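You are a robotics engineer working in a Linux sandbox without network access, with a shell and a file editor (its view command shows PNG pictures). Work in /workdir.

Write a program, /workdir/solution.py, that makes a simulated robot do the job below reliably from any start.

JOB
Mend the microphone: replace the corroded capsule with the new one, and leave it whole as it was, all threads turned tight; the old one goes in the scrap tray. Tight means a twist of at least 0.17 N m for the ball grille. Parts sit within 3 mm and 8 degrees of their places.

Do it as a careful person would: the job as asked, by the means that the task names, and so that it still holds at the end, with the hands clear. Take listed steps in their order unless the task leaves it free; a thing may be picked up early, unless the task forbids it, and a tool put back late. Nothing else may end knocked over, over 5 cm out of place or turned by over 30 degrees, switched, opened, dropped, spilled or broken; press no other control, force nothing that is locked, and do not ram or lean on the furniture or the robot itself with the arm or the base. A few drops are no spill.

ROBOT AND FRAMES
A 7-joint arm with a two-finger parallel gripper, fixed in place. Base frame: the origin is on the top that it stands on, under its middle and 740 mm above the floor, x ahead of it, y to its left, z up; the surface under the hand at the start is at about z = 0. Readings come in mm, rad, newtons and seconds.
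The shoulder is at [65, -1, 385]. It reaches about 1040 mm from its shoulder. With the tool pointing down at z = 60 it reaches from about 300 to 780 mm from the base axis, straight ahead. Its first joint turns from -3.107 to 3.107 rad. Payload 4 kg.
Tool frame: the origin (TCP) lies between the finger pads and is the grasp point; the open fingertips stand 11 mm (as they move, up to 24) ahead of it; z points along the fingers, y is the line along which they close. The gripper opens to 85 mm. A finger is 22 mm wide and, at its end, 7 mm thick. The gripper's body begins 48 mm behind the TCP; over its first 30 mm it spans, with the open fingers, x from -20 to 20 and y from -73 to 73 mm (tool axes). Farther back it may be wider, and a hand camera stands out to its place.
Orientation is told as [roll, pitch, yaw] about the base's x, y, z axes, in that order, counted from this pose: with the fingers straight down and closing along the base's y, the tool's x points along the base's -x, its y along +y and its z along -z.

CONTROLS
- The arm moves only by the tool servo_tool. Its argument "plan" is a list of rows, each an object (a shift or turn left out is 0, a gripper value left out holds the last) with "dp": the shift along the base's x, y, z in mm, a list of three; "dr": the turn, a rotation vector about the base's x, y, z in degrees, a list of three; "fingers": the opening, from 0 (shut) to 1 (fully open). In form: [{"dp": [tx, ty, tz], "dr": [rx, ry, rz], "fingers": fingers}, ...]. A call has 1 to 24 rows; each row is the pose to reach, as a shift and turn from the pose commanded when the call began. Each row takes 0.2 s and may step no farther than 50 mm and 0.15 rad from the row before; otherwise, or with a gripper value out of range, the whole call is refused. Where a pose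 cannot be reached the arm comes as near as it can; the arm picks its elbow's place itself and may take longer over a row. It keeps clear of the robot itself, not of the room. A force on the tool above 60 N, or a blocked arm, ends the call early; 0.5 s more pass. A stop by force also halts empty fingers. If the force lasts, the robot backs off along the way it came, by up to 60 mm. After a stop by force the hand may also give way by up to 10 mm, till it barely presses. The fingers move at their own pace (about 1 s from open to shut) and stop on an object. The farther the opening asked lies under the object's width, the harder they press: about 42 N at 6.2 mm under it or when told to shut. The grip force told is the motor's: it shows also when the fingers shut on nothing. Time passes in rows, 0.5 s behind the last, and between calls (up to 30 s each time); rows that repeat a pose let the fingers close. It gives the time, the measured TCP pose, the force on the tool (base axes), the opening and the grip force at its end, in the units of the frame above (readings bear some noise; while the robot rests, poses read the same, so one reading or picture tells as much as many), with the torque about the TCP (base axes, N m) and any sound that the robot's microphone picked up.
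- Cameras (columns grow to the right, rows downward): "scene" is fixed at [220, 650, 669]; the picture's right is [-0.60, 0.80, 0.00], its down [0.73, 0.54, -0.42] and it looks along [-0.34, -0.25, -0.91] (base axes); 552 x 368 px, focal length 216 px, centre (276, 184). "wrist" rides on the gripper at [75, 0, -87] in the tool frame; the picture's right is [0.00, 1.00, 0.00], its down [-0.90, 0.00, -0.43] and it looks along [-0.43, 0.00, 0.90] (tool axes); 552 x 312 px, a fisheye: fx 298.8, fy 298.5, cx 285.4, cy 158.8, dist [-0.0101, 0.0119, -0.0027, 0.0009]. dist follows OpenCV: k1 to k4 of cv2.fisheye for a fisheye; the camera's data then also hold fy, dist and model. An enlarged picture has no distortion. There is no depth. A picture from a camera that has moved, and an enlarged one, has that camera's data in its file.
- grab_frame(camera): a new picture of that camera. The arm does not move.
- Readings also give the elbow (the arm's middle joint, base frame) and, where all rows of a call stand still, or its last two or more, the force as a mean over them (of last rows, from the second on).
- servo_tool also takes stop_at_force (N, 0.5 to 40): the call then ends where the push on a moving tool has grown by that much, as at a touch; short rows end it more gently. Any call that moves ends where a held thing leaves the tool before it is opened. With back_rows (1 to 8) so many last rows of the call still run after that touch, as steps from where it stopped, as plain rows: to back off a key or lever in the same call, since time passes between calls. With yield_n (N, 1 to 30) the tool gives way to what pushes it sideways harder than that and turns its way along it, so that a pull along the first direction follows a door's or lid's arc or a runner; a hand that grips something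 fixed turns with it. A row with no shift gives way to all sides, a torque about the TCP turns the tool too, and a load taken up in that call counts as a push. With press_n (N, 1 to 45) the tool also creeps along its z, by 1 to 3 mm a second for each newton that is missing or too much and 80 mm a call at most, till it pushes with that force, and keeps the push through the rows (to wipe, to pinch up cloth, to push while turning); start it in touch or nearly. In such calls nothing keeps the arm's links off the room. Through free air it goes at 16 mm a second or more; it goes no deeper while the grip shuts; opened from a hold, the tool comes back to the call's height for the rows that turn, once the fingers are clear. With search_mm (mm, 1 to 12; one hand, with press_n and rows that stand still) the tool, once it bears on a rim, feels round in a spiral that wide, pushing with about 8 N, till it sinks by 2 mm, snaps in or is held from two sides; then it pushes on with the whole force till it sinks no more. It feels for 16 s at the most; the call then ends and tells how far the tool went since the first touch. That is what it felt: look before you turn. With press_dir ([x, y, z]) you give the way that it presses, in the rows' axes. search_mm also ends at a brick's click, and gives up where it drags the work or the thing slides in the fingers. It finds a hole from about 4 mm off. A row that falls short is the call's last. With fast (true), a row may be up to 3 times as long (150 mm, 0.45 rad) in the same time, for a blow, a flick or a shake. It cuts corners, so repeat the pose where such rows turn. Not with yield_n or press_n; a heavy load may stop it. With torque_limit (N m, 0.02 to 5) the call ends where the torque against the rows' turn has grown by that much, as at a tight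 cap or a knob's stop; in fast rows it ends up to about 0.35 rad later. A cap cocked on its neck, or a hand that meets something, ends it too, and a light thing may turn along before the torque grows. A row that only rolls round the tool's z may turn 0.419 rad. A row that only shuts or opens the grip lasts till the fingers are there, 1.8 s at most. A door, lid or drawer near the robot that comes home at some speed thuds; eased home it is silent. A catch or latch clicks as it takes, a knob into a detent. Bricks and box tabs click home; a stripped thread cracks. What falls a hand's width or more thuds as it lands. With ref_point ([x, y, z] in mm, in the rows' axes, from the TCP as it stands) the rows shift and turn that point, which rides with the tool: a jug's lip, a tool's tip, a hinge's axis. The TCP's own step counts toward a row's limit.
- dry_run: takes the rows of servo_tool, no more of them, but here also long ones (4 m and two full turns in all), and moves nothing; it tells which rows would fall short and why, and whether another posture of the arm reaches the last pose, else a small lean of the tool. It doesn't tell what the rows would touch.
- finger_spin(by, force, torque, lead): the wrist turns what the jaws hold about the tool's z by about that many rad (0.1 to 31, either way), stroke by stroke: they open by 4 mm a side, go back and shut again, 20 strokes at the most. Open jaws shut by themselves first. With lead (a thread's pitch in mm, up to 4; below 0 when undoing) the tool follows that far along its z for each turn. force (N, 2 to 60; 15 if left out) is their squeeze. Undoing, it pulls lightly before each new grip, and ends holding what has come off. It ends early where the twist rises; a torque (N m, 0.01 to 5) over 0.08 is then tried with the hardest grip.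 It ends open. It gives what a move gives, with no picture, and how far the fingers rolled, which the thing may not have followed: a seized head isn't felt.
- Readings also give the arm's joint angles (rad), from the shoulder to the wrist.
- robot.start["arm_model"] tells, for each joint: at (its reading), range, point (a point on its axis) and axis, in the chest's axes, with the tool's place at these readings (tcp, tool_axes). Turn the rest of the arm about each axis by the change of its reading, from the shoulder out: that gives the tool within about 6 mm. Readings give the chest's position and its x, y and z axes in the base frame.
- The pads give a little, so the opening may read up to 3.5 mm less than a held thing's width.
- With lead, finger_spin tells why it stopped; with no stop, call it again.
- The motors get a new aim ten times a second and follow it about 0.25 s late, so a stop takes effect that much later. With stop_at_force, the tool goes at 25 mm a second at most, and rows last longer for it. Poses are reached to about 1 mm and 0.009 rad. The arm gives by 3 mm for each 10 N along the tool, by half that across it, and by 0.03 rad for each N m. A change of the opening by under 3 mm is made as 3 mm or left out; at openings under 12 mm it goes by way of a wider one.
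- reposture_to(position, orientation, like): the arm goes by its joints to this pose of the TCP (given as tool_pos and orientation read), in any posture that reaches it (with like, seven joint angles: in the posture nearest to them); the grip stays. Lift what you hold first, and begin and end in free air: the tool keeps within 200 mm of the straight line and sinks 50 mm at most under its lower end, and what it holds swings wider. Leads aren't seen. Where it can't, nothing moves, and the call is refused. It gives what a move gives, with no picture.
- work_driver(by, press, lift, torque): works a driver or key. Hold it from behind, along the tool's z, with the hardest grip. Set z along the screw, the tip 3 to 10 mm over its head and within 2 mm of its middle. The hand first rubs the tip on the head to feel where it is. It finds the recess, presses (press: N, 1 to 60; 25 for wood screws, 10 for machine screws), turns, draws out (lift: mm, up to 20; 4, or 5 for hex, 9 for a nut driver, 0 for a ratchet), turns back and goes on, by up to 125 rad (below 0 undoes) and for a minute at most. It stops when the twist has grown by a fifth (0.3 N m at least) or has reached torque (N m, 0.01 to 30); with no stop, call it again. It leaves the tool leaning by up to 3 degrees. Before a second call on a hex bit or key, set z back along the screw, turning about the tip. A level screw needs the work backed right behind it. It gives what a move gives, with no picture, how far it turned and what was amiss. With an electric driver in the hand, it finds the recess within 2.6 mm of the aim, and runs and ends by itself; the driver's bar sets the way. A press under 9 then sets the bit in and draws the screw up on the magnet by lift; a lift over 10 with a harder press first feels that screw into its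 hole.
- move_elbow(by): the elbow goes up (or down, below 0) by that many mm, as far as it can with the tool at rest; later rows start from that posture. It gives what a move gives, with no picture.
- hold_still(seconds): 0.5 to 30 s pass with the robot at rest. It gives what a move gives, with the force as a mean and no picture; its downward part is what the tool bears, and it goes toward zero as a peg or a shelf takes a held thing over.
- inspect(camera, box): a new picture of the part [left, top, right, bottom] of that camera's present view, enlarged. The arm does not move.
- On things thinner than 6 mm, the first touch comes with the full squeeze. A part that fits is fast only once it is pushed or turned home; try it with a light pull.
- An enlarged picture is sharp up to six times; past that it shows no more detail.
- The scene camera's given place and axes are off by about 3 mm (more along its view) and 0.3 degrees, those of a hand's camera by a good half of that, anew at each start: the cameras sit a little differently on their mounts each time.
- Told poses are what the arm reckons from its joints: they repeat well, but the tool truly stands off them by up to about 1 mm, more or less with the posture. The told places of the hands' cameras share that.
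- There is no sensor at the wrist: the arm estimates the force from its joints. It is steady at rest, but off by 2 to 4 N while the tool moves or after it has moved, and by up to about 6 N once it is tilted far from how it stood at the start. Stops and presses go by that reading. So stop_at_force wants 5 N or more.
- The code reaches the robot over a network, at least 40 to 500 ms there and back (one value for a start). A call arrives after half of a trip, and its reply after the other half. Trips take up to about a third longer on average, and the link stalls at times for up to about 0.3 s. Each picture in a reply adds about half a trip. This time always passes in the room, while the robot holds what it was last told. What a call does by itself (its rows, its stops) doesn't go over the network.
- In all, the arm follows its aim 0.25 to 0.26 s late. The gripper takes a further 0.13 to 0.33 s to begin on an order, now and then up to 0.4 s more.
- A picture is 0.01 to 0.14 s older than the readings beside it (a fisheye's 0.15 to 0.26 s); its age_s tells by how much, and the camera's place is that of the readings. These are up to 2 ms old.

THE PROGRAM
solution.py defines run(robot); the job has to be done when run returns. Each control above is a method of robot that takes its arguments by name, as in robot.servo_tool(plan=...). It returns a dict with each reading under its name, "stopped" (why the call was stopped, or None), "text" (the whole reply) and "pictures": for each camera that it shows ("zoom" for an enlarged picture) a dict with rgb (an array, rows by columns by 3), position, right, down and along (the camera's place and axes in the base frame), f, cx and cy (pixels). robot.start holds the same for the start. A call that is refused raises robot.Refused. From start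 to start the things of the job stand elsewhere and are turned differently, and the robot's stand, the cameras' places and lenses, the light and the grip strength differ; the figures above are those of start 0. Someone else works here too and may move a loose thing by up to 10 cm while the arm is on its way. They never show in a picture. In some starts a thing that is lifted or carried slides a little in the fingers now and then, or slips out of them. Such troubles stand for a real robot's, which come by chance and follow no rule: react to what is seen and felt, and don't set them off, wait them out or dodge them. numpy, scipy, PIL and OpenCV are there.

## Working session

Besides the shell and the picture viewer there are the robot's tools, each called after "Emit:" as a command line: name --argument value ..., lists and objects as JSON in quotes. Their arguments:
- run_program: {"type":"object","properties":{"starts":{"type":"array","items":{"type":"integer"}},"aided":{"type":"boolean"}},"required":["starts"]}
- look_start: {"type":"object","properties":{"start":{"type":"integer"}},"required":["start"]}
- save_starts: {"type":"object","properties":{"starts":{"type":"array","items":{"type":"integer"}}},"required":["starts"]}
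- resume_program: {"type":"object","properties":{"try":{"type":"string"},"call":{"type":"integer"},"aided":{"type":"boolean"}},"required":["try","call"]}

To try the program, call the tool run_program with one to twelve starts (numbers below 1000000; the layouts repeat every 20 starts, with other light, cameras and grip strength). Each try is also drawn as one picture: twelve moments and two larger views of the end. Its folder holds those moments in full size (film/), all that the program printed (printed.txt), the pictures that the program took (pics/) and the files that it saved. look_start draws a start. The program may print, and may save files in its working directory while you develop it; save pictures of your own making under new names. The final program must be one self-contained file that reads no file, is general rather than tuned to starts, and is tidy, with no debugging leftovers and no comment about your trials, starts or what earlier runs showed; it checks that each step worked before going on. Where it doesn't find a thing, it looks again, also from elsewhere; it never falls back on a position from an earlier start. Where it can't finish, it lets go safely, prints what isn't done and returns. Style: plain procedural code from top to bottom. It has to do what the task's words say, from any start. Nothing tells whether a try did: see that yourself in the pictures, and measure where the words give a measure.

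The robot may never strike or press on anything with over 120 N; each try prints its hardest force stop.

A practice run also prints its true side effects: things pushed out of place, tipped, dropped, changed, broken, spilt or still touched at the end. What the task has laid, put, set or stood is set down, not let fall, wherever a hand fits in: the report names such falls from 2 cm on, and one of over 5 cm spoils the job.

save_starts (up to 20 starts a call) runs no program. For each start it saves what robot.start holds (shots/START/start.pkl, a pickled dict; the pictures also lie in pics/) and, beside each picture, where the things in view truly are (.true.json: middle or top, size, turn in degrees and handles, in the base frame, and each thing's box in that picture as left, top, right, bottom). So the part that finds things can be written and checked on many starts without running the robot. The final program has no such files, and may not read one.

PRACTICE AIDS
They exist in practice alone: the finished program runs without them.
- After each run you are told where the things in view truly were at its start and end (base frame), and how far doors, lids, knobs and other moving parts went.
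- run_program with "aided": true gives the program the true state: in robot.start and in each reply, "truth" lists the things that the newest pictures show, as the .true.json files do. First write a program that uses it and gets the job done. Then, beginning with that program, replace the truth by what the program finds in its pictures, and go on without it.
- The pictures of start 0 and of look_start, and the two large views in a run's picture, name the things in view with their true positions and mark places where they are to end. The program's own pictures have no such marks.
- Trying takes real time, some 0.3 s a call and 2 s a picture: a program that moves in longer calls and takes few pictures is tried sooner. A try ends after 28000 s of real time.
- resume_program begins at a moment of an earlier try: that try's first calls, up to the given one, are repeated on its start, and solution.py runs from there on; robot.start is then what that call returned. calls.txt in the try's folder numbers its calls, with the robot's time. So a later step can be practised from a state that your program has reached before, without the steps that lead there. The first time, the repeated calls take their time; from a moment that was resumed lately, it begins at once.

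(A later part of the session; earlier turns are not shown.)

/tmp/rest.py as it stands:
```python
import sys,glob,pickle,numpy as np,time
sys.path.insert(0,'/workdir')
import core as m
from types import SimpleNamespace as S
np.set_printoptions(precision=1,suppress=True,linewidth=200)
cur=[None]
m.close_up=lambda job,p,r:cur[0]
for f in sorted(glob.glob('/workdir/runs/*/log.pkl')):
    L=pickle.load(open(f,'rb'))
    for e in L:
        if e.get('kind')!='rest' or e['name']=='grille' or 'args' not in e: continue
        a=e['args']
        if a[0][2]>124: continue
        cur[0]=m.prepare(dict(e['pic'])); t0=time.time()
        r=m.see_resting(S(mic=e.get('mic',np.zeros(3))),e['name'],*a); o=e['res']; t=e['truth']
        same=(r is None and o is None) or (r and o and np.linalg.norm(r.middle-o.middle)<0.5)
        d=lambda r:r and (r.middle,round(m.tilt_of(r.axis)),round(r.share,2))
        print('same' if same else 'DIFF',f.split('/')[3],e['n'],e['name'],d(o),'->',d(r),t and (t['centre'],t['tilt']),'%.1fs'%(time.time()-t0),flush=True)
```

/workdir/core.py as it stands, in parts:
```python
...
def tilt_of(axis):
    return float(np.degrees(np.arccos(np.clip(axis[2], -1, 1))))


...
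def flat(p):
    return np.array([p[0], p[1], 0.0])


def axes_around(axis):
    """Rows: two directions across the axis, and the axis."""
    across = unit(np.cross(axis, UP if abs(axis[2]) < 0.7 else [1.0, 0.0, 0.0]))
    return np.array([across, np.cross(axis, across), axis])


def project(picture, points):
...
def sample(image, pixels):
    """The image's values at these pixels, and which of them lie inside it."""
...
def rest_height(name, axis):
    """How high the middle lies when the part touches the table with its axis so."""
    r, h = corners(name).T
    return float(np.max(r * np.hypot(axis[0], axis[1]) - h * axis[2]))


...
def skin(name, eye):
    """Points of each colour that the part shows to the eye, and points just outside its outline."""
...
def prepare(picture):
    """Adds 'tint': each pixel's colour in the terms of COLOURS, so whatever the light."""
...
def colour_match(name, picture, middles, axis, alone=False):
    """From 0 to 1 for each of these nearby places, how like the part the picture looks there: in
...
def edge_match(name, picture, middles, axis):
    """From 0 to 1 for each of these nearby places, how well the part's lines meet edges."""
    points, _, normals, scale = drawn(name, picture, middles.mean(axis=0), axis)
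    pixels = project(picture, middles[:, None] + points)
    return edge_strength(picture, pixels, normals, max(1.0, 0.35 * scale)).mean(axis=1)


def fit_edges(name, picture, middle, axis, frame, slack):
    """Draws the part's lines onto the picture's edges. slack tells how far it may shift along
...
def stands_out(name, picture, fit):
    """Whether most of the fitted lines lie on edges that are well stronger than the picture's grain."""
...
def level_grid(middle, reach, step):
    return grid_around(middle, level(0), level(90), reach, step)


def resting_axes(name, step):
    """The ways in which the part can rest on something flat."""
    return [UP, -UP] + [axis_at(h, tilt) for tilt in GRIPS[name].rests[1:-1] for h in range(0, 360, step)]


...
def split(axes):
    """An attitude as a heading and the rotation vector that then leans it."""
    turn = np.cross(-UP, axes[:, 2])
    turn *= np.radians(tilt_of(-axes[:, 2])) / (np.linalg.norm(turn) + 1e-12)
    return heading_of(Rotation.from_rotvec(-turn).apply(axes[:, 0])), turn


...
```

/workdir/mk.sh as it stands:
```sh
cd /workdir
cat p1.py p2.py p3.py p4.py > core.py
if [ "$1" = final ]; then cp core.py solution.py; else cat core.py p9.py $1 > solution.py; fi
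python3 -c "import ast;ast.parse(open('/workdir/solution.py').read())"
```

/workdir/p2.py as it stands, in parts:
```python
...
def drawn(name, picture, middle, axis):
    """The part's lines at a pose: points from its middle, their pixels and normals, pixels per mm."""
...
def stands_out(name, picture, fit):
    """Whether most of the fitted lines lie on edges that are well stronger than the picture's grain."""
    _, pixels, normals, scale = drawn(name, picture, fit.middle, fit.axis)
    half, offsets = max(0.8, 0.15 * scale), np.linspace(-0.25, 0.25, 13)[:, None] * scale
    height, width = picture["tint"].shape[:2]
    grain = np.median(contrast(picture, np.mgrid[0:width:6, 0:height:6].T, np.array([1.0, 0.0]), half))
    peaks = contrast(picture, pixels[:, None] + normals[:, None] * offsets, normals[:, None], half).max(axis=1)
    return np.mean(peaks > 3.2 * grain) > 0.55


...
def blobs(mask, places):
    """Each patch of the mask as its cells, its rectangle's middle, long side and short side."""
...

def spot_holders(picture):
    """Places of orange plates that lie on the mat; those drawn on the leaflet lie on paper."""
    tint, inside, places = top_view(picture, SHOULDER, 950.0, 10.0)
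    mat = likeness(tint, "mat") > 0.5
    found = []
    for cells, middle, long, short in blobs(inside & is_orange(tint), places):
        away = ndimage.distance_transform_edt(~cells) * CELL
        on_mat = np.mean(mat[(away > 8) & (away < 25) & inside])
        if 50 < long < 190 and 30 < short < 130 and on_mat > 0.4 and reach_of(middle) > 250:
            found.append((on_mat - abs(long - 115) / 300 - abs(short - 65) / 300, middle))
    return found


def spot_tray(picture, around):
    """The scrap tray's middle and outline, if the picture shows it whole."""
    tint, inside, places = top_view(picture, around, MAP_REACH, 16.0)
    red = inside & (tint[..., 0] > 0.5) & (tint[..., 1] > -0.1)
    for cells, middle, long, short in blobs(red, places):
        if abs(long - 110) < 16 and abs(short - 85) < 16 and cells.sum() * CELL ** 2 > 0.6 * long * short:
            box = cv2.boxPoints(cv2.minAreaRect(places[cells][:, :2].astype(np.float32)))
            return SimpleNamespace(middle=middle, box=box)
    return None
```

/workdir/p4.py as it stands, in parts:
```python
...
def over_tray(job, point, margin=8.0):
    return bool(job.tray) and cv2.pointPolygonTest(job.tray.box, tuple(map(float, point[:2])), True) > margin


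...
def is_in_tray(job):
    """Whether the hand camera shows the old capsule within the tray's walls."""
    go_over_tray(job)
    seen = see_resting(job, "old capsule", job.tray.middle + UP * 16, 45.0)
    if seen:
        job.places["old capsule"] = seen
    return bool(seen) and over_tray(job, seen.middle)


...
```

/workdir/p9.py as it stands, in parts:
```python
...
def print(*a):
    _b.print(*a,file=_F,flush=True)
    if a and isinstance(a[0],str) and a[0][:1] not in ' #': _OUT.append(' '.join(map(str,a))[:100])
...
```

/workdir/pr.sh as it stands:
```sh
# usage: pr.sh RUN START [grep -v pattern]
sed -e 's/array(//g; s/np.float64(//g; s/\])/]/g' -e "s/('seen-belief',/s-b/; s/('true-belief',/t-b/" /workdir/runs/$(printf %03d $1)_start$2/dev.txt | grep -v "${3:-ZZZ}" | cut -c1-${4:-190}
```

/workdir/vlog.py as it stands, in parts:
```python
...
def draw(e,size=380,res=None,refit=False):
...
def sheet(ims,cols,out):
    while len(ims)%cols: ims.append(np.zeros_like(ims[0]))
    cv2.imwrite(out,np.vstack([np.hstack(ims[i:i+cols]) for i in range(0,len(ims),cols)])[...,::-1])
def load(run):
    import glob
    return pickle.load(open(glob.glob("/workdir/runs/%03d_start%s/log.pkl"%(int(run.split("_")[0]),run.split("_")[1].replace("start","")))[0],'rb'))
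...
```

```bash
cd /workdir; python3 - <<'E'
import vlog
ims=[]
for r,ns in (('60_2009',(263,186,115)),('60_2001',(193,198)),('60_2012',(219,))):
    L=vlog.load(r); ims+=[vlog.draw(e,460) for e in L if e['name']!='map' and e['n'] in ns]
vlog.sheet(ims,3,'/tmp/v.png')
E
sed -n '185,236p' runs/060_start2009/calls.txt | cut -c1-220; sh pr.sh 60 2009 "ZZZ" 210 | sed -n '/held#224/,/set_down/p'
```

```text
185 387.8 s servo_tool
186 387.9 s inspect
187 389.6 s servo_tool
188 390.6 s servo_tool
189 391.7 s servo_tool
190 392.7 s servo_tool
191 395.3 s servo_tool
192 396.7 s servo_tool
193 398.1 s servo_tool
194 400.7 s servo_tool
195 402.1 s servo_tool
196 404.6 s servo_tool
197 406.3 s servo_tool
198 406.4 s inspect
199 408.1 s servo_tool
200 412.3 s servo_tool
201 412.4 s grab_frame
202 415.7 s servo_tool
203 415.8 s grab_frame
204 419.1 s servo_tool
205 419.2 s grab_frame
206 422.5 s servo_tool
207 422.6 s grab_frame
208 435.0 s dry_run
209 439.7 s servo_tool
210 441.9 s servo_tool
211 442.0 s grab_frame
212 442.2 s inspect
213 447.1 s dry_run
214 448.4 s servo_tool
215 452.6 s servo_tool
216 454.5 s servo_tool
217 454.6 s inspect
218 456.5 s servo_tool
219 457.5 s servo_tool
220 458.5 s servo_tool
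221 459.6 s servo_tool
222 461.8 s servo_tool
223 463.2 s servo_tool
224 463.3 s inspect
225 465.5 s servo_tool
226 466.8 s servo_tool
227 470.2 s servo_tool
228 471.1 s servo_tool
229 472.0 s servo_tool
230 472.9 s servo_tool
231 473.8 s servo_tool
232 474.7 s servo_tool
233 475.6 s servo_tool
234 476.6 s servo_tool
235 478.1 s servo_tool
236 480.4 s dry_run
   held#224 old capsule w 23.7 s-b [-0.3,  0.3,  0.9], 'turn -0.0') t-b [0. , 1.1, 0.2], 'tilt', 90, 90)
Setback: the arm did not get there.
#234 t477 withdraw [] q [ 1.5  1.5 -0.2  0.   0.2  1.6 -0.1]
#235 t478 set_down [] q [ 1.5  1.5 -0.2  0.   0.2  1.6 -0.1]
```

View /tmp/v.png

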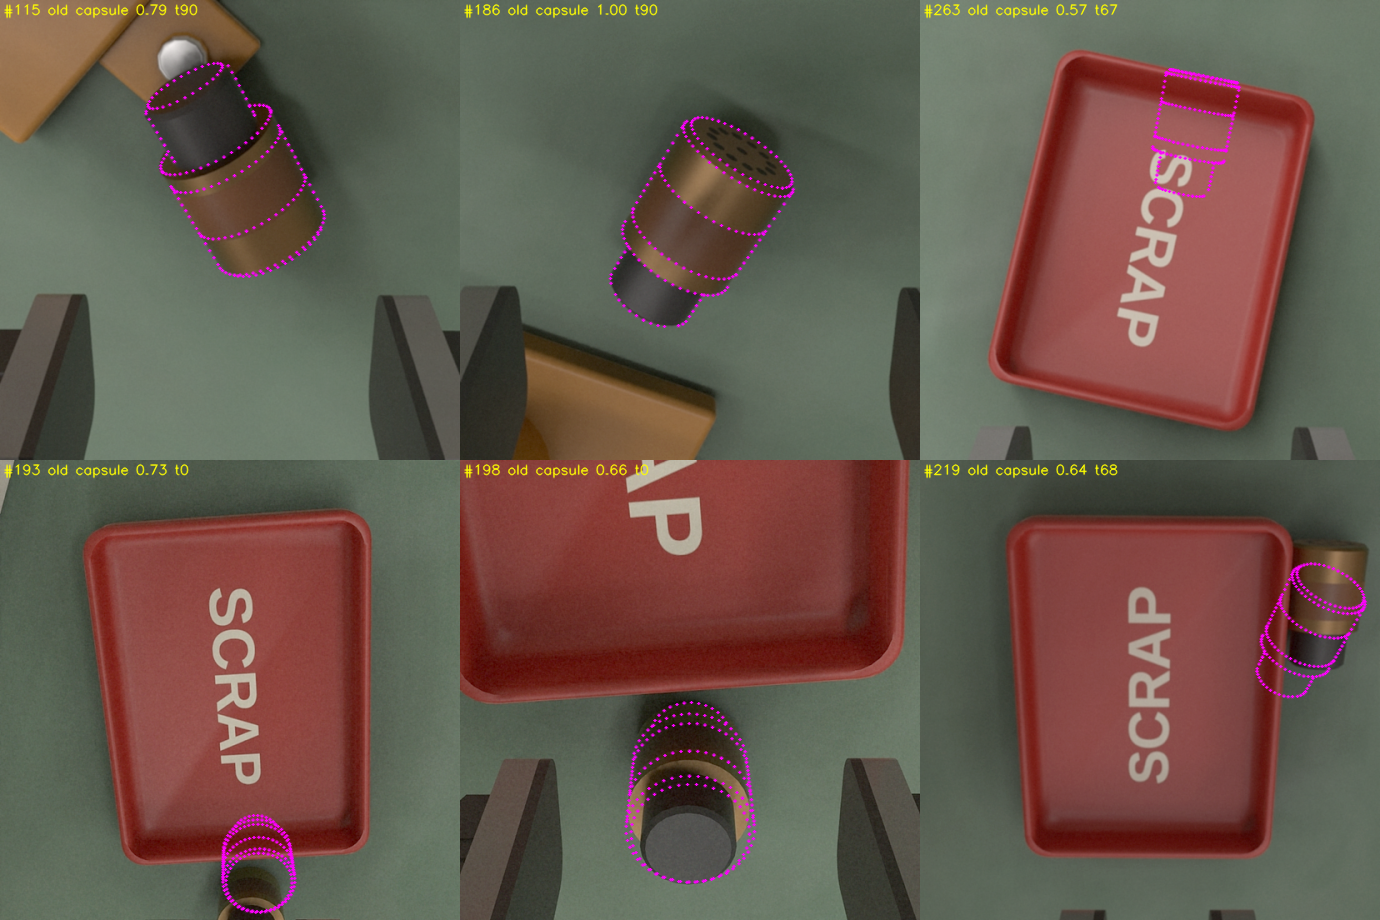

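```bash
cd /workdir; cat > /tmp/red.py <<'E'
import sys,glob,pickle,numpy as np
sys.path.insert(0,'/workdir')
import core as m
np.set_printoptions(precision=2,suppress=True,linewidth=200)
for f in sorted(glob.glob('/workdir/runs/*/log.pkl')):
    if int(f.split('/')[3][:3])<40: continue
    L=pickle.load(open(f,'rb'))
    for e in L:
        if e.get('kind')!='rest' or e['res'] is None or 'args' not in e or len(e['args'])<2: continue
        t=e['truth']; r=e['res']; pic=m.prepare(dict(e['pic']))
        err=np.linalg.norm(np.array(t['centre'])-r.middle) if t else 999
        ax=m.axes_around(r.axis); patches,out=m.skin(e['name'],ax@(pic['position']-r.middle))
        pts=np.concatenate(list(patches.values())); tint,_=m.sample(pic['tint'],m.project(pic,r.middle+pts@ax))
        to,_=m.sample(pic['tint'],m.project(pic,r.middle+out@ax))
        print(f.split('/')[3],e['n'],'err %3.0f sh %.2f'%(err,r.share),np.array([np.mean((tint[:,0]>a)&(tint[:,1]>-0.1)) for a in (0.5,0.65,0.75)]),'alone %.2f'%m.colour_match(e['name'],pic,r.middle[None],r.axis,alone=True)[0],'in',np.median(tint,0),'out',np.median(to,0))
E
python3 /tmp/red.py
```

```text
057_start2001 104 err   1 sh 0.98 [0. 0. 0.] alone 0.82 in [ 0.41 -0.13  0.13] out [ 1.05  0.1  -0.14]
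057_start2011 105 err   1 sh 0.99 [0.12 0.03 0.01] alone 0.90 in [ 0.54 -0.25 -0.58] out [ 0.84  0.12 -0.23]
058_start2006 100 err   1 sh 1.00 [0. 0. 0.] alone 0.85 in [ 0.42 -0.15  0.1 ] out [ 1.01  0.1  -0.07]
058_start2018 104 err   2 sh 0.98 [0. 0. 0.] alone 0.86 in [ 0.41 -0.14  0.06] out [ 0.89  0.12 -0.03]
059_start2001 228 err   2 sh 0.99 [0.08 0.01 0.01] alone 0.83 in [ 0.51 -0.23 -0.53] out [ 1.1   0.07 -0.8 ]
059_start2002 171 err   5 sh 0.99 [0.12 0.05 0.04] alone 0.90 in [ 0.56 -0.27 -0.64] out [ 0.88  0.11 -0.04]
059_start2005 177 err   5 sh 1.00 [0.15 0.04 0.03] alone 0.93 in [ 0.52 -0.21 -0.48] out [0.89 0.13 0.  ]
059_start2008 176 err   5 sh 1.00 [0.1  0.03 0.  ] alone 0.94 in [ 0.53 -0.25 -0.49] out [ 0.94  0.12 -0.03]
059_start2010 166 err   5 sh 0.98 [0.12 0.03 0.03] alone 0.90 in [ 0.53 -0.24 -0.58] out [ 0.98  0.11 -0.1 ]
059_start2011 179 err   4 sh 0.99 [0.08 0.03 0.03] alone 0.89 in [ 0.6  -0.27 -0.57] out [ 0.95  0.12 -0.07]
060_start2001 193 err  25 sh 0.73 [0.49 0.47 0.47] alone 0.41 in [ 0.99 -0.04 -0.84] out [ 0.78  0.02 -0.28]
060_start2001 230 err   2 sh 0.98 [0. 0. 0.] alone 0.58 in [ 0.18  0.15 -0.26] out [ 1.05  0.09 -0.14]
060_start2003 249 err   4 sh 0.99 [0.04 0.01 0.01] alone 0.87 in [ 0.49 -0.25 -0.58] out [ 1.    0.1  -0.09]
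060_start2004 247 err   4 sh 1.00 [0.14 0.04 0.03] alone 0.92 in [ 0.52 -0.22 -0.51] out [ 0.91  0.12 -0.03]
060_start2005 250 err   4 sh 0.98 [0.14 0.05 0.03] alone 0.88 in [ 0.6  -0.27 -0.65] out [ 0.89  0.13 -0.04]
060_start2007 226 err   5 sh 0.99 [0. 0. 0.] alone 0.68 in [ 0.19  0.16 -0.35] out [ 1.05  0.1  -0.16]
060_start2009 263 err 999 sh 0.57 [0.89 0.89 0.88] alone 0.39 in [0.86 0.13 0.03] out [0.86 0.12 0.02]
060_start2012 219 err  10 sh 0.64 [0.3  0.25 0.23] alone 0.63 in [ 0.56 -0.07 -0.26] out [ 0.51  0.02 -0.14]
060_start2012 261 err   4 sh 0.99 [0.12 0.05 0.05] alone 0.84 in [ 0.54 -0.24 -0.54] out [ 0.88  0.13 -0.02]
060_start2014 221 err   4 sh 0.99 [0.12 0.04 0.03] alone 0.93 in [ 0.52 -0.24 -0.53] out [ 0.93  0.12 -0.05]
```

```bash
cd /workdir; python3 - <<'E'
def edit(f,pairs):
    p=open(f).read()
    for a,b in pairs:
        assert p.count(a)==1,a
        p=p.replace(a,b)
    open(f,'w').write(p)
edit('p2.py',[('''    """Whether most of the fitted lines lie on edges that are well stronger than the picture's grain."""
    _, pixels, normals, scale = drawn(name, picture, fit.middle, fit.axis)
''','''    """Whether most of the fitted lines lie on edges that are well stronger than the picture's
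    grain, and little of what they enclose is the tray's red."""
    axes = axes_around(fit.axis)
    face = np.concatenate(list(skin(name, axes @ (picture["position"] - fit.middle))[0].values()))
    tint, _ = sample(picture["tint"], project(picture, fit.middle + face @ axes))
    _, pixels, normals, scale = drawn(name, picture, fit.middle, fit.axis)
'''),
('''    return np.mean(peaks > 3.2 * grain) > 0.55
''','''    return np.mean(peaks > 3.2 * grain) > 0.55 and np.mean(is_red(tint, 0.65)) < 0.35
'''),
('''def spot_holders(picture):''','''def is_red(tint, least):
    return (tint[..., 0] > least) & (tint[..., 1] > -0.1)


def spot_holders(picture):'''),
('''    red = inside & (tint[..., 0] > 0.5) & (tint[..., 1] > -0.1)
    for cells, middle, long, short in blobs(red, places):''','''    for cells, middle, long, short in blobs(inside & is_red(tint, 0.5), places):''')])
edit('p4.py',[('''    return bool(seen) and over_tray(job, seen.middle)''','''    return bool(seen) and seen.share > 0.75 and over_tray(job, seen.middle)''')])
E
sh mk.sh; timeout 570 python3 /tmp/rest.py > /tmp/rest.txt 2>&1; grep -c same /tmp/rest.txt; grep DIFF /tmp/rest.txt | grep -v "058_\|059_start200[79]" | sed 's/array//g'; tail -1 /tmp/rest.txt
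```

```text
179
DIFF 060_start2001 193 old capsule (([439.1, 144. ,  18.5]), 0, 0.73) -> None ([415.0, 136.0, 19.0], 180) 3.8s
DIFF 060_start2009 263 old capsule (([149.4, 855. ,  14.2]), 67, 0.57) -> None None 4.1s
same 060_start2014 221 old capsule (array([557.7, 435.6,  11.9]), 90, 0.99) -> (array([557.7, 435.6,  11.9]), 90, 0.99) ([559.0, 436.0, 16.0], 90) 1.5s
```

```bash
cd /workdir; grep -c "is_red" p2.py; sh mk.sh final; python3 /tmp/lint.py; awk 'length>120{print FILENAME": "FNR": "length}' p1.py p2.py p3.py p4.py; cp solution.py old/cand_d.py; cat drop.py > t7.py; echo "_w('make_room',lambda r,job,n:r and print('made room'))" >> t7.py; sh mk.sh t7.py; tail -22 solution.py
```

```text
3
unused top ['run']
Counter({'tcp': 49, 'mic': 47, 'held': 38, 'axes': 33, 'reading': 27, 'stack': 22, 'places': 22, 'lost': 17, 'tray': 14, 'cells': 8, 'bare': 8, 'heard': 7, 'wall': 7, 'shunned': 7, 'robot': 6, 'lens': 6, 'pictures': 5, 'plate': 5, 'once_clear': 4, 'vacated': 4, 'leads': 4, 'sightings': 4, 'snapped': 4, 'camera_error': 3, 'searches': 3, 'scrapped': 3, 'height_error': 2, 'loosened': 2, 'failed_pulls': 2})
    robot.start = st
    return begin(robot)

# harness
TIME_LIMIT=1700

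_follow=follow
_H=dict(rng=None,left={'grille':2,'filter':2,'old capsule':1,'new capsule':2})
def follow(job, poses, **options):
    if _H['rng'] is None: _H['rng']=np.random.default_rng(int(job.robot.start['pictures']['wrist']['rgb'].sum())+int(_tm.time()))
    rng=_H['rng']; h=job.held
    if h and not options and _H['left'][h.name]>0 and np.linalg.norm(poses[-1][0]-job.tcp)>8:
        k=int(rng.integers(len(poses)))+1
        near=np.linalg.norm(flat(poses[k-1][0])-job.mic)<60
        if rng.random()<(0.13 if near else 0.07):
            _H['left'][h.name]-=1
            _follow(job,poses[:k]); w=job.reading['gripper_width']
            print('HARNESS drops',h.name,(job.tcp-job.mic).round())
            fingers(job,w+14); fingers(job,w-1 if h.name=='filter' else 0)
            return 'the held thing left the tool'
    return _follow(job,poses,**options)
_w('make_room',lambda r,job,n:r and print('made room'))
```

Emit:
run_program --starts '[2013,2015,2016,2017,2019,2000,2011,2006]' --aided true

```text
start 2013: the program ran to its end; ended at 1716 s after 624 calls; force stops 0; side effects: mic grille on the floor; picture: runs/061_start2013/film.png
truly, at the start (base frame, mm): new capsule middle [241.0, 390.0, 12.0], turned -59.0 degrees; ball grille middle [150.0, 570.0, 145.0], turned -90.0 degrees; scrap tray top [278.0, 635.0, 4.0], turned -43.0 degrees
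truly, at the end (base frame, mm): pop filter middle [150.0, 570.0, 143.0], turned -152.0 degrees; corroded capsule middle [294.0, 600.0, 16.0], turned 165.0 degrees; scrap tray top [278.0, 632.0, 4.0], turned -42.0 degrees; scrap tray middle [278.0, 632.0, 11.0], turned -42.0 degrees; leaflet middle [547.0, 607.0, 133.0], turned -97.0 degrees
HARNESS drops grille [-12.  -2. 207.] | Setback: the grille is no longer in the fingers. | HARNESS drops filter [  0.  -0. 197.] | Setback: the filter is no longer in the fingers. | Setback: the arm did not get there. | HARNESS drops old capsule [129.  64.  55.] | Setback: the old capsule is no longer in the fingers. | Setback: the new capsule is no longer in the fingers. | Setback: the new capsule is no longer in the fingers. | Setback: the arm did not get there. | Setback: the grille is nowhere to be seen within reach. | Stopped: the job is taking too long. | Not done: screw the grille tight. | cpu 483

start 2015: the program ran to its end; ended at 1270 s after 561 calls; force stops 0; side effects: none; picture: runs/061_start2015/film.png
truly, at the start (base frame, mm): new capsule middle [742.0, 128.0, 12.0], turned 151.0 degrees; ball grille middle [580.0, 200.0, 145.0], turned 0.0 degrees; scrap tray top [330.0, 263.0, 4.0], turned 17.0 degrees; scrap tray middle [330.0, 263.0, 11.0], turned 17.0 degrees
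truly, at the end (base frame, mm): ball grille middle [580.0, 200.0, 145.0], turned 155.0 degrees; corroded capsule middle [329.0, 260.0, 23.0], turned -138.0 degrees; scrap tray top [330.0, 263.0, 4.0], turned 17.0 degrees; leaflet middle [707.0, 474.0, 133.0], turned 18.0 degrees; scrap tray middle [330.0, 263.0, 11.0], turned 17.0 degrees
HARNESS drops old capsule [ -3.   0. 168.] | Setback: the old capsule is no longer in the fingers. | Setback: the old capsule is not to be seen in the tray. | Setback: the old capsule is nowhere to be seen within reach. | HARNESS drops new capsule [ -1.  -0. 216.] | Setback: the new capsule is no longer in the fingers. | HARNESS drops filter [-74.  56. 230.] | Setback: the filter is no longer in the fingers. | The grille holds a twist of 0.51 N m. | The microphone is mended. | cpu 167

start 2016: the program ran to its end; ended at 1194 s after 591 calls; force stops 0; side effects: none; picture: runs/061_start2016/film.png
truly, at the start (base frame, mm): new capsule middle [125.0, 516.0, 12.0], turned 14.0 degrees; ball grille middle [50.0, 570.0, 145.0], turned -90.0 degrees; scrap tray top [177.0, 645.0, 4.0], turned -63.0 degrees; leaflet middle [397.0, 461.0, 133.0], turned -90.0 degrees; scrap tray middle [177.0, 645.0, 11.0], turned -63.0 degrees
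truly, at the end (base frame, mm): ball grille middle [50.0, 570.0, 145.0], turned -74.0 degrees; corroded capsule middle [177.0, 644.0, 23.0], turned -102.0 degrees; scrap tray top [177.0, 645.0, 4.0], turned -63.0 degrees; scrap tray middle [177.0, 645.0, 11.0], turned -63.0 degrees; leaflet middle [398.0, 461.0, 133.0], turned -90.0 degrees
HARNESS drops grille [-125.  -20.  144.] | Setback: the grille is no longer in the fingers. | HARNESS drops filter [-125.   -7.   78.] | Setback: the filter is no longer in the fingers. | HARNESS drops old capsule [ -0.  -0. 193.] | Setback: the old capsule is no longer in the fingers. | HARNESS drops new capsule [115. -64. 217.] | Setback: the new capsule is no longer in the fingers. | HARNESS drops filter [-83.  -5. 230.] | Setback: the filter is no longer in the fingers. | HARNESS drops grille [-94. 118.  76.] | Setback: the grille is no longer in the fingers. | The grille holds a twist of 0.60 N m. | The microphone is mended. | cpu 192

start 2017: the program ran to its end; ended at 988 s after 434 calls; force stops 0; side effects: none; picture: runs/061_start2017/film.png
truly, at the start (base frame, mm): new capsule middle [275.0, 466.0, 12.0], turned 50.0 degrees; ball grille middle [150.0, 470.0, 145.0], turned -90.0 degrees; scrap tray top [239.0, 643.0, 4.0], turned -103.0 degrees
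truly, at the end (base frame, mm): ball grille middle [150.0, 470.0, 145.0], turned 63.0 degrees; corroded capsule middle [239.0, 645.0, 16.0], turned 164.0 degrees; scrap tray top [239.0, 644.0, 4.0], turned -103.0 degrees; scrap tray middle [239.0, 644.0, 11.0], turned -103.0 degrees; leaflet middle [505.0, 486.0, 133.0], turned -101.0 degrees
HARNESS drops filter [ -0.  -0. 197.] | Setback: the filter is no longer in the fingers. | HARNESS drops filter [ -0.   0. 197.] | Setback: the filter is no longer in the fingers. | HARNESS drops old capsule [ -0.  -1. 193.] | Setback: the old capsule is no longer in the fingers. | HARNESS drops new capsule [133.   5.  74.] | Setback: the new capsule is no longer in the fingers. | HARNESS drops new capsule [ -0.  -1. 217.] | Setback: the new capsule is no longer in the fingers. | The grille holds a twist of 0.47 N m. | The microphone is mended. | cpu 69

start 2019: the program ran to its end; ended at 1672 s after 857 calls; force stops 0; side effects: none; picture: runs/061_start2019/film.png
truly, at the start (base frame, mm): new capsule middle [145.0, 413.0, 12.0], turned 26.0 degrees; ball grille middle [100.0, 520.0, 145.0], turned -90.0 degrees; scrap tray top [196.0, 541.0, 4.0], turned 99.0 degrees
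truly, at the end (base frame, mm): ball grille middle [100.0, 520.0, 145.0], turned 70.0 degrees; corroded capsule middle [196.0, 540.0, 23.0], turned -100.0 degrees; scrap tray top [196.0, 542.0, 4.0], turned 99.0 degrees; scrap tray middle [196.0, 542.0, 11.0], turned 99.0 degrees; leaflet middle [381.0, 520.0, 133.0], turned -93.0 degrees
HARNESS drops grille [-126.   -5.   49.] | HARNESS drops filter [-95. 114.  78.] | Setback: the filter is no longer in the fingers. | HARNESS drops new capsule [-218.   61.   48.] | HARNESS drops grille [-41.  -1. 208.] | Setback: the grille is no longer in the fingers. | Setback: the grille could not be set down. | Setback: the grille could not be set down. | Setback: the grille could not be set down. | Setback: the grille could not be set down. | The grille holds a twist of 0.78 N m. | The microphone is mended. | cpu 162

start 2000: the program ran to its end; ended at 785 s after 399 calls; force stops 0; side effects: none; picture: runs/061_start2000/film.png
truly, at the start (base frame, mm): new capsule middle [223.0, 393.0, 12.0], turned -44.0 degrees; ball grille middle [100.0, 570.0, 145.0], turned -90.0 degrees; scrap tray top [191.0, 823.0, 4.0], turned -87.0 degrees
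truly, at the end (base frame, mm): ball grille middle [100.0, 570.0, 145.0], turned 64.0 degrees; corroded capsule middle [180.0, 798.0, 16.0], turned -18.0 degrees; scrap tray top [191.0, 823.0, 4.0], turned -87.0 degrees; scrap tray middle [191.0, 823.0, 11.0], turned -87.0 degrees; leaflet middle [428.0, 701.0, 133.0], turned -94.0 degrees
HARNESS drops filter [  0.  -1. 198.] | Setback: the filter is no longer in the fingers. | HARNESS drops filter [ -0.  -0. 197.] | Setback: the filter is no longer in the fingers. | HARNESS drops old capsule [ 91. 243.  51.] | Setback: the old capsule is no longer in the fingers. | HARNESS drops new capsule [ 114. -163.   97.] | Setback: the new capsule is no longer in the fingers. | The grille holds a twist of 0.88 N m. | The microphone is mended. | cpu 53

start 2011: the program ran to its end; ended at 759 s after 396 calls; force stops 0; side effects: none; picture: runs/061_start2011/film.png
truly, at the start (base frame, mm): new capsule middle [487.0, -47.0, 12.0], turned 83.0 degrees; ball grille middle [368.0, 297.0, 145.0], turned -135.0 degrees; scrap tray top [462.0, 175.0, 4.0], turned -134.0 degrees; scrap tray middle [462.0, 175.0, 11.0], turned -134.0 degrees
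truly, at the end (base frame, mm): ball grille middle [368.0, 297.0, 145.0], turned 23.0 degrees; corroded capsule middle [499.0, 181.0, 16.0], turned -63.0 degrees; scrap tray top [463.0, 175.0, 4.0], turned -133.0 degrees; scrap tray middle [463.0, 175.0, 11.0], turned -133.0 degrees
HARNESS drops new capsule [97. -9. 98.] | Setback: the new capsule is no longer in the fingers. | made room | HARNESS drops new capsule [-104.  144.   71.] | Setback: the new capsule is no longer in the fingers. | HARNESS drops filter [ -0.   1. 179.] | The grille holds a twist of 0.50 N m. | The microphone is mended. | cpu 61

start 2006: the program ran to its end; ended at 859 s after 425 calls; force stops 0; side effects: none; picture: runs/061_start2006/film.png
truly, at the start (base frame, mm): new capsule middle [56.0, 493.0, 12.0], turned 16.0 degrees; ball grille middle [200.0, 570.0, 145.0], turned -90.0 degrees; scrap tray top [306.0, 437.0, 4.0], turned 150.0 degrees
truly, at the end (base frame, mm): ball grille middle [200.0, 570.0, 145.0], turned 60.0 degrees; corroded capsule middle [305.0, 434.0, 23.0], turned -107.0 degrees; scrap tray top [306.0, 437.0, 4.0], turned 150.0 degrees; scrap tray middle [306.0, 437.0, 11.0], turned 150.0 degrees; leaflet middle [568.0, 504.0, 133.0], turned -87.0 degrees
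HARNESS drops new capsule [-121.  -68.   79.] | Setback: the new capsule is no longer in the fingers. | HARNESS drops filter [-21.   6. 230.] | Setback: the filter is no longer in the fingers. | HARNESS drops filter [-158.  118.   75.] | Setback: the filter is no longer in the fingers. | The grille holds a twist of 0.59 N m. | The microphone is mended. | cpu 70
```

```bash
cd /workdir; sh pr.sh 61 2013 "room#\|tray \[" 180 | sed -n '/HARNESS drops grille/,/HARNESS drops filter/p' | head -20; echo ...; sh pr.sh 61 2013 "room#\|tray \[" 180 | grep -n -B6 "did not get there" | head -40; echo; echo ---2015; sh pr.sh 61 2015 "room#" 180 | sed -n '/HARNESS drops old/,/nowhere/p' | head -60
```

```text
HARNESS drops grille [-12.  -2. 207.]
   #39 t188 servo_tool  | thud  [139.1, 568.8, 207.3] [-0.5, -0.8, -1.0] 64.0
   #40 t190 servo_tool  | thud  [139.1, 568.8, 207.3] [-0.6, -0.8, -0.9] 0.0
Setback: the grille is no longer in the fingers.
#40 t190 withdraw [] q [ 1.   1.  -0.9  1.3  0.7  1.2  2.5]
   #41 t192 servo_tool  | thud  [139.2, 568.8, 207.2] [-0.6, -0.7, -0.9] 16.0
#43 t195 take_stock [] q [ 1.   0.9 -0.9  1.1  0.6  1.5  2.6]
   seated#46 filter [150.6 571.8 143. ] tilt 0.0 sh 1.00 | true ([149.0, 570.0, 143.0], 0)
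   top#46 grille None | true ([-72.0, 1018.0, -714.0], 90)
   top#47 filter [150.7 572.3 144.2] tilt 0.5 sh 1.00 | true ([149.0, 570.0, 143.0], 0)
#47 t203 survey [] q [ 1.3  0.8 -0.2  1.2  0.2  1.2 -0.1]
   cand grille [([336.0, 631.0, 30.0], 180, 77), ([271.0, 696.0, 30.0], -60, 77), ([301.0, 666.0, 30.0], 180, 90)]
#56 t224 take_off [] q [ 1.1  0.8 -0.8  1.1  0.6  1.4  2. ]
   top#60 filter [150.4 572.5 144.5] tilt 0.5 sh 1.00 | true ([149.0, 570.0, 143.0], 0)
   held#66 filter w 32.4 s-b [-1.9,  0.5,  1.1], 'turn 0.0') t-b [-3.4, -0.1,  1.1], 'tilt', 0, 0)
#66 t274 set_down [] q [ 1.3  0.9 -0.2  1.3  0.2  1.  -0.1]
   spot [ 26. 596.   0.] 93 0 6.6
HARNESS drops filter [  0.  -0. 197.]
...
56-   rest#145 grille None | true ([-72.0, 1018.0, -714.0], 90)
57-   grip grille any (111, -40, 70.0, 2.5, 8.7)) bearing 81
58-   rest#151 grille None | true ([-72.0, 1018.0, -714.0], 90)
59-   grip grille any (384, -40, 70.00000000000001, 2.5, 9.8)) bearing 84
60-   rest#157 grille None | true ([-72.0, 1018.0, -714.0], 90)
61-#157 t503 survey [] q [ 1.8  1.   0.   1.7 -1.9 -0.7  0.6]
62:Setback: the arm did not get there.
--
150-   rest#409 grille None | true ([-72.0, 1018.0, -714.0], 90)
151-   grip grille turn None bearing 73
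152-   grip grille any (435, -40, 77.24783690618074, 2.5, 13.6)) bearing 73
153-   rest#415 grille None | true ([-72.0, 1018.0, -714.0], 90)
154-   grip grille straight None bearing 84
155-   grip grille any (354, -40, 70.0, 18.2, 12.7)) bearing 84
156:Setback: the arm did not get there.

---2015
HARNESS drops old capsule [ -3.   0. 168.]
   #91 t255 servo_tool stopped in row 1: the held thing left the tool; the commanded pose is now the measured one |   [577.5, 198.9, 171.5] [0.4, -0.5, -0.2] 0.0
Setback: the old capsule is no longer in the fingers.
#92 t256 withdraw [] q [ 0.3  0.8 -0.   1.4  0.   0.9 -0. ]
   #93 t257 servo_tool  | thud, thud  [577.6, 199.1, 171.5] [0.7, -0.6, -1.2] 15.9
#95 t261 take_stock [] q [ 0.3  0.6 -0.   1.2  0.   1.3 -0. ]
   seated#98 socket [580.9 199.  124. ] tilt 0.0 sh 1.00 | true None
   top#98 old capsule None | true ([711.0, 255.0, 19.0], 180)
#98 t264 survey [] q [ 0.3  0.7 -0.   1.3  0.   1.1 -0. ]
   tray [330.2 261.1   0. ]
   cand old capsule [([711.0, 254.0, 18.0], -180, 180), ([631.0, 214.0, 18.0], 0, 0), ([521.0, 194.0, 18.0], 0, 0)]
   rest#112 old capsule None | true None
#112 t300 pick_up ['old capsule'] q [ 0.7  0.7 -0.2  1.6  0.1  1.1 -0.1]
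   grip old capsule any (21, 0, 41.8, 2.5, 1.8)) bearing 21
   rest#117 old capsule [711.6 254.4  18.5] tilt 180.0 sh 1.00 | true ([711.0, 255.0, 19.0], 180)
   held#123 old capsule w 24.1 s-b [ 0.4, -0.5,  1.5], 'turn -0.0') t-b [-0.2, -1.9,  0.5], 'tilt', 180, 180)
#124 t324 put_in_tray [] q [ 0.4  1.3 -0.   0.6  0.1  1.2 -0. ]
   held#130 old capsule w 24.1 s-b [-2.2, -0.4,  0.6], 'turn -14.5') t-b [ 0.6, -1. ,  0.9], 'tilt', 165, 165)
   rest#139 old capsule [327.7 260.3  17. ] tilt 113.3 sh 0.66 | true ([329.0, 260.0, 23.0], 180)
Setback: the old capsule is not to be seen in the tray.
#139 t344 withdraw [] q [ 0.7  0.7 -0.2  1.6  0.1  1.1 -0.1]
#141 t351 take_stock [] q [ 0.6  0.3 -0.2  1.7  0.1  1.1 -0.1]
   seated#144 socket [580.9 198.9 124. ] tilt 0.0 sh 1.00 | true None
   top#144 old capsule None | true ([329.0, 260.0, 23.0], 180)
#144 t356 survey [] q [ 0.3  0.7 -0.   1.3  0.   1.1 -0. ]
   tray [329.9 261.3   0. ]
   cand old capsule [([631.0, 214.0, 18.0], 0, 0), ([516.0, 194.0, 18.0], 0, 0), ([1041.0, 374.0, 18.0], -180, 180)]
   rest#158 old capsule [330.8 260.1  18.8] tilt 111.3 sh 0.74 | true ([329.0, 260.0, 23.0], 180)
#158 t390 pick_up ['old capsule'] q [ 0.7  0.7 -0.1  1.6  0.1  1.1 -0.1]
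   grip old capsule any (41, 0, 41.800000000000004, 2.5, 5.8)) bearing 44
   rest#163 old capsule None | true ([329.0, 260.0, 23.0], 180)
#163 t400 survey [] q [ 0.7  0.8 -0.1  2.1  0.2  0.3 -0.2]
   tray [330.  260.9   0. ]
   cand old capsule [([521.0, 194.0, 18.0], 0, 0), ([1041.0, 379.0, 12.0], 30, 90), ([1081.0, 394.0, 12.0], 30, 90)]
   grip old capsule any (323, -20, 41.8, 2.5, 5.6)) bearing 23
   rest#179 old capsule None | true ([329.0, 260.0, 23.0], 180)
   grip old capsule any None bearing 21
   grip old capsule any None bearing 21
   grip old capsule any None bearing 18
   grip old capsule any (339, -40, 41.800000000000004, 2.5, 11.6)) bearing 24
   rest#184 old capsule None | true ([329.0, 260.0, 23.0], 180)
#184 t456 survey [] q [ 1.3  1.1  0.8  2.   0.3 -0.  -1.7]
   tray [330.1 260.9   0. ]
   cand old capsule [([546.0, 179.0, 18.0], 0, 0), ([641.0, 524.0, 12.0], -90, 90), ([731.0, 409.0, 18.0], 0, 0)]
   grip old capsule any (35, -20, 41.8, 2.5, 10.5)) bearing 20
   rest#235 old capsule None | true ([329.0, 260.0, 23.0], 180)
   grip old capsule any None bearing 42
   grip old capsule any None bearing 31
   grip old capsule any None bearing 43
   grip old capsule any None bearing 30
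#235 t594 survey [] q [ 0.2  0.8 -0.2  2.  -0.2  0.   0.5]
   tray [331.3 262.8   0. ]
   cand old capsule [([531.0, 564.0, 12.0], 30, 90), ([521.0, 604.0, 12.0], -90, 90), ([761.0, 114.0, 12.0], -120, 90)]
   grip old capsule any None bearing 50
   grip old capsule any None bearing 53
   #246 dry would fall short: row 8, 9 (row 8: joint 4 at its end (1 is at the shoulder); short by 23.0 mm and 0.122 rad; another posture of the arm reaches the last pose)
   #247 dry would fall short: row 9, 10 (row 9: joint 4 at its end (1 is at the shoulder); short by 22.0 mm and 0.454 rad; another posture of the arm reaches the last pose)
   grip old capsule any (-30, -20, 55.0, 2.5, 12.6)) bearing 9
   rest#252 old capsule None | true ([329.0, 260.0, 23.0], 180)
   grip old capsule any None bearing 49
```

```bash
cd /workdir; sh pr.sh 61 2019 "room#\|tray \[" 180 | sed -n '/HARNESS drops grille \[-41/,$p' | head -70
```

```text
HARNESS drops grille [-41.  -1. 208.]
   #274 t535 servo_tool  | thud  [59.1, 518.6, 207.7] [-0.7, -0.9, 0.0] 65.1
Setback: the grille is no longer in the fingers.
#275 t537 withdraw [] q [ 1.4  0.7 -0.3  1.5  0.2  0.9 -0. ]
#278 t541 take_stock [] q [ 1.4  0.6 -0.3  1.3  0.2  1.2  0. ]
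   seated#281 filter [101.5 519.6 143. ] tilt 0.0 sh 1.00 | true ([101.0, 520.0, 143.0], 0)
   top#281 grille None | true ([16.0, 516.0, 27.0], 164)
   top#282 filter [101.5 520.  144.2] tilt 0.5 sh 1.00 | true ([101.0, 520.0, 143.0], 0)
#282 t544 survey [] q [ 1.4  0.7 -0.2  1.5  0.2  1.  -0.1]
   cand grille [([16.0, 515.0, 27.0], 180, 164), ([186.0, 560.0, 30.0], 60, 122), ([116.0, 80.0, 26.0], 60, 77)]
#291 t563 pick_up ['grille'] q [ 1.1  0.7 -0.8  1.3  0.5  1.3  2. ]
   grip grille turn (360, -45, 70.0, 2.5, 4.0)) bearing 95
   rest#297 grille [ 17.3 515.7  26.8] tilt 164.0 sh 0.97 | true ([16.0, 516.0, 27.0], 164)
   held#305 grille w 51.4 s-b [-1.7, -1.3,  0.1], 'turn 0.0') t-b [-1.9, -1.4, -1.5], 'tilt', 164, 164)
#306 t627 set_down [] q [ 1.9  1.3 -0.3  1.3  1.   1.3 -2.7]
   spot [-24. 575.   0.] 23 42 11.7
   held#312 grille w 51.4 s-b [-1.8, -1.3,  0.1], 'turn -0.0') t-b [-1.7, -1.6, -1. ], 'tilt', 77, 77)
#316 t642 pick_up ['grille'] q [ 1.1  1.6 -1.1  0.8  0.4  1.4 -1.2]
   grip grille turn (24, -38, 70.0, 2.5, 3.5)) bearing 98
   rest#322 grille [-21.5 570.4  26.1] tilt 77.0 sh 0.90 | true ([-22.0, 571.0, 26.0], 77)
   held#329 grille w 50.0 s-b [-0.4, -0.4, -9.4], 'turn 0.0') t-b [-4.2, -1.4, -1.2], 'tilt', 77, 85)
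#330 t669 set_down [] q [ 1.9  1.2 -0.3  1.5  1.3  1.  -2.5]
   spot [-24. 515.   0.] 159 39 9.4
   held#337 grille w 50.0 s-b [-0.4, -0.4,  0.3], 'turn -0.0') t-b [-2.5,  0. ,  8.2], 'tilt', 0, 8)
#341 t687 survey [] q [ 1.7  1.4 -0.7  1.   1.1  1.7  0.3]
   spot [-24. 515.   0.] 189 39 10.8
   held#358 grille w 50.0 s-b [-1.3, -0.1,  1.3], 'turn 0.0') t-b [-3.1, -0.1,  8.2], 'tilt', 0, 9)
#362 t728 survey [] q [ 1.7  1.3 -0.7  1.4  1.3  1.4  0.4]
   spot [-24. 560.   0.] 174 39 10.9
   held#379 grille w 50.0 s-b [-0.8, -0.1,  0.8], 'turn 0.0') t-b [-2.8, -0.6,  8.1], 'tilt', 0, 8)
#383 t769 survey [] q [ 1.8  1.3 -0.5  1.   1.1  1.5  0.5]
   #394 dry would fall short: row 11, 12 (row 11: joint 6 at its end (1 is at the shoulder); short by 14.0 mm and 0.384 rad; another posture of the arm reaches the last pose)
   #395 dry would fall short: row 8, 9 (row 8: joint 6 at its end (1 is at the shoulder); short by 16.0 mm and 0.279 rad; another posture of the arm reaches the last pose)
   spot [-39. 515.   0.] 41 39 11.4
   held#401 grille w 50.0 s-b [-1.3,  0.4,  1.4], 'turn -0.0') t-b [-3.9, -1.5,  8.3], 'tilt', 0, 8)
#405 t806 survey [] q [ 1.3  1.3 -0.5  1.  -0.   1.3 -0.8]
Setback: the grille could not be set down.
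#415 t826 withdraw [] q [ 1.   0.8 -1.1  1.3  0.7  1.4  1.8]
#416 t828 set_down [] q [ 1.   0.8 -1.1  1.3  0.7  1.5  1.8]
   #417 dry would fall short: row 9, 10, 11 (row 9: joint 6 at its end (1 is at the shoulder); short by 6.0 mm and 0.087 rad; another posture of the arm reaches the last pose)
   #418 dry would fall short: row 8, 9, 10 (row 8: joint 6 at its end (1 is at the shoulder); short by 10.0 mm and 0.227 rad; another posture of the arm reaches the last pose)
   #419 dry would fall short: row 7, 8, 9 (row 7: joint 6 at its end (1 is at the shoulder); short by 10.0 mm and 0.192 rad; another posture of the arm reaches the last pose)
   spot [-24. 590.   0.] 188 39 11.5
   held#425 grille w 50.0 s-b [-1. , -0.2,  1. ], 'turn 0.0') t-b [-3.8, -0. ,  8.4], 'tilt', 0, 8)
#429 t845 survey [] q [ 1.8  1.3 -0.6  1.1  1.2  1.4  0.7]
   #440 dry would fall short: row 11, 12 (row 11: joint 6 at its end (1 is at the shoulder); short by 14.0 mm and 0.384 rad; another posture of the arm reaches the last pose)
   #441 dry would fall short: row 8, 9 (row 8: joint 6 at its end (1 is at the shoulder); short by 17.0 mm and 0.314 rad; another posture of the arm reaches the last pose)
   #442 dry would fall short: row 8, 9, 10 (row 8: joint 6 at its end (1 is at the shoulder); short by 9.0 mm and 0.209 rad; another posture of the arm reaches the last pose)
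   spot [ -9. 605.   0.] 7 39 12.1
   held#449 grille w 50.0 s-b [-0.2, -0.6,  0.2], 'turn 0.0') t-b [-3.5, -1.8,  8.1], 'tilt', 0, 8)
#453 t883 survey [] q [ 1.2  1.3 -0.5  1.  -0.2  1.1 -1.1]
   #464 dry would fall short: row 10, 11 (row 10: joint 6 at its end (1 is at the shoulder); short by 13.0 mm and 0.175 rad; another posture of the arm reaches the last pose)
   #465 dry would fall short: row 9 (row 9: joint 6 at its end (1 is at the shoulder); short by 15.0 mm and 0.349 rad; another posture of the arm reaches the last pose)
   #466 dry would fall short: row 7, 8, 9 (row 7: joint 6 at its end (1 is at the shoulder); short by 5.0 mm and 0.087 rad; another posture of the arm reaches the last pose)
   spot [-39. 545.   0.] 25 39 12.5
   held#473 grille w 50.0 s-b [-0.3, -0.2,  0.1], 'turn 0.0') t-b [-3.5, -1.3,  7.9], 'tilt', 0, 8)
#477 t925 survey [] q [ 1.3  1.3 -0.4  1.  -0.2  1.2 -0.9]
   #488 dry would fall short: row 10, 11 (row 10: joint 6 at its end (1 is at the shoulder); short by 13.0 mm and 0.192 rad; another posture of the arm reaches the last pose)
   #489 dry would fall short: row 9 (row 9: joint 6 at its end (1 is at the shoulder); short by 15.0 mm and 0.349 rad; another posture of the arm reaches the last pose)
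   #490 dry would fall short: row 7, 8, 9 (row 7: joint 6 at its end (1 is at the shoulder); short by 5.0 mm and 0.087 rad; another posture of the arm reaches the last pose)
   spot [-54. 500.   0.] 163 39 12.6
   held#496 grille w 50.0 s-b [-0.9, -0.1,  0.9], 'turn -0.0') t-b [-2.5, -0.5,  8.4], 'tilt', 0, 8)
#500 t962 survey [] q [ 1.9  1.3 -0.4  1.1  0.8  1.5  0.4]
Setback: the grille could not be set down.
#510 t981 withdraw [] q [ 1.5  0.6  0.1  1.3 -0.1  1.2 -2.3]
#511 t984 set_down [] q [ 1.5  0.5  0.1  1.3 -0.   1.3 -2.3]
   #512 dry would fall short: row 10, 11, 12 (row 10: the arm would meet the robot's body; short by 3.0 mm and 0.087 rad; another posture of the arm reaches the last pose)
   #513 dry would fall short: row 8 (row 8: joint 6 at its end (1 is at the shoulder); short by 20.0 mm and 0.349 rad; another posture of the arm reaches the last pose)
   #514 dry would fall short: row 8, 9, 10 (row 8: joint 6 at its end (1 is at the shoulder); short by 16.0 mm and 0.349 rad; another posture of the arm reaches the last pose)
   #515 dry would fall short: row 9, 10, 11 (row 9: joint 6 at its end (1 is at the shoulder); short by 6.0 mm and 0.087 rad; another posture of the arm reaches the last pose)
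```

```bash
cd /workdir; sh mk.sh; python3 vlog.py 61_2015 139 158 163; cat > /tmp/d.py <<'E'
import sys,numpy as np
sys.path.insert(0,'/workdir')
import core as m, vlog
np.set_printoptions(precision=2,suppress=True,linewidth=200)
L=vlog.load('61_2015')
for e in L:
    if e['kind']=='rest' and e['n'] in(139,158,163):
        pic=m.prepare(dict(e['pic'])); c=np.array(e['truth']['centre']); name=e['name']
        mids=m.level_grid(c,3,0.5); mid=mids[m.edge_match(name,pic,mids,-m.UP).argmax()]
        f=m.fit_edges(name,pic,mid,-m.UP,np.eye(3),(5,5,4,6,6,10))
        ax=m.axes_around(f.axis); patches,out=m.skin(name,ax@(pic['position']-f.middle))
        print(e['n'],f.middle,f.share,f.found,m.stands_out(name,pic,f),m.colour_match(name,pic,f.middle[None],f.axis,alone=True),m.colour_match(name,pic,f.middle[None],f.axis))
        for k,p in patches.items(): print('   ',k,len(p),np.median(m.sample(pic['tint'],m.project(pic,f.middle+p@ax))[0],0))
        near=e['args'][0]; reach=e['args'][1] if len(e['args'])>1 else 18
        r=[]
        for axis in m.resting_axes(name,15):
            mids=m.level_grid(m.flat(near)+m.UP*m.rest_height(name,axis),reach,3.0)
            s=m.colour_match(name,pic,mids,axis)+0.5*m.edge_match(name,pic,mids,axis)
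            r.append((round(s.max(),2),round(m.tilt_of(axis)),mids[s.argmax()].round().tolist()))
        print(sorted(r,reverse=True)[:9],r[:2])
E
python3 /tmp/d.py
```

```text
139 [329.29 259.27  22.84] 1.0 False True [0.04] [0.57]
    black 34 [ 0.18  0.15 -0.27]
    olive 26 [ 1.39 -0.25 -1.25]
    rust 17 [ 1.38 -0.12 -1.46]
[(np.float64(0.97), 180, [321.0, 253.0, 18.0]), (np.float64(0.95), 0, [315.0, 244.0, 18.0]), (np.float64(0.94), 90, [312.0, 250.0, 12.0]), (np.float64(0.93), 90, [324.0, 241.0, 12.0]), (np.float64(0.93), 90, [321.0, 241.0, 12.0]), (np.float64(0.93), 90, [321.0, 241.0, 12.0]), (np.float64(0.92), 90, [330.0, 259.0, 12.0]), (np.float64(0.92), 90, [327.0, 241.0, 12.0]), (np.float64(0.92), 90, [321.0, 250.0, 12.0])] [(np.float64(0.95), 0, [315.0, 244.0, 18.0]), (np.float64(0.97), 180, [321.0, 253.0, 18.0])]
158 [329.43 259.36  22.89] 0.9948186528497409 False True [0.05] [0.57]
    black 34 [ 0.19  0.16 -0.26]
    olive 26 [ 1.38 -0.18 -1.21]
    rust 17 [ 1.29 -0.15 -1.42]
[(np.float64(0.96), 180, [321.0, 253.0, 18.0]), (np.float64(0.95), 90, [321.0, 241.0, 12.0]), (np.float64(0.95), 90, [312.0, 250.0, 12.0]), (np.float64(0.95), 0, [315.0, 244.0, 18.0]), (np.float64(0.93), 90, [321.0, 238.0, 12.0]), (np.float64(0.93), 90, [318.0, 241.0, 12.0]), (np.float64(0.92), 90, [330.0, 256.0, 12.0]), (np.float64(0.92), 90, [330.0, 244.0, 12.0]), (np.float64(0.92), 90, [327.0, 241.0, 12.0])] [(np.float64(0.95), 0, [315.0, 244.0, 18.0]), (np.float64(0.96), 180, [321.0, 253.0, 18.0])]
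163 [329.81 259.53  22.39] 1.0 False True [0.06] [0.59]
    black 34 [ 0.18  0.14 -0.53]
    olive 26 [ 1.42 -0.21 -1.35]
    rust 16 [ 1.27 -0.18 -1.47]
[(np.float64(0.99), 180, [319.0, 254.0, 18.0]), (np.float64(0.97), 90, [316.0, 242.0, 12.0]), (np.float64(0.96), 90, [319.0, 242.0, 12.0]), (np.float64(0.96), 0, [319.0, 254.0, 18.0]), (np.float64(0.95), 90, [322.0, 242.0, 12.0]), (np.float64(0.95), 90, [319.0, 260.0, 12.0]), (np.float64(0.95), 90, [316.0, 242.0, 12.0]), (np.float64(0.95), 90, [313.0, 251.0, 12.0]), (np.float64(0.95), 90, [313.0, 251.0, 12.0])] [(np.float64(0.96), 0, [319.0, 254.0, 18.0]), (np.float64(0.99), 180, [319.0, 254.0, 18.0])]
```

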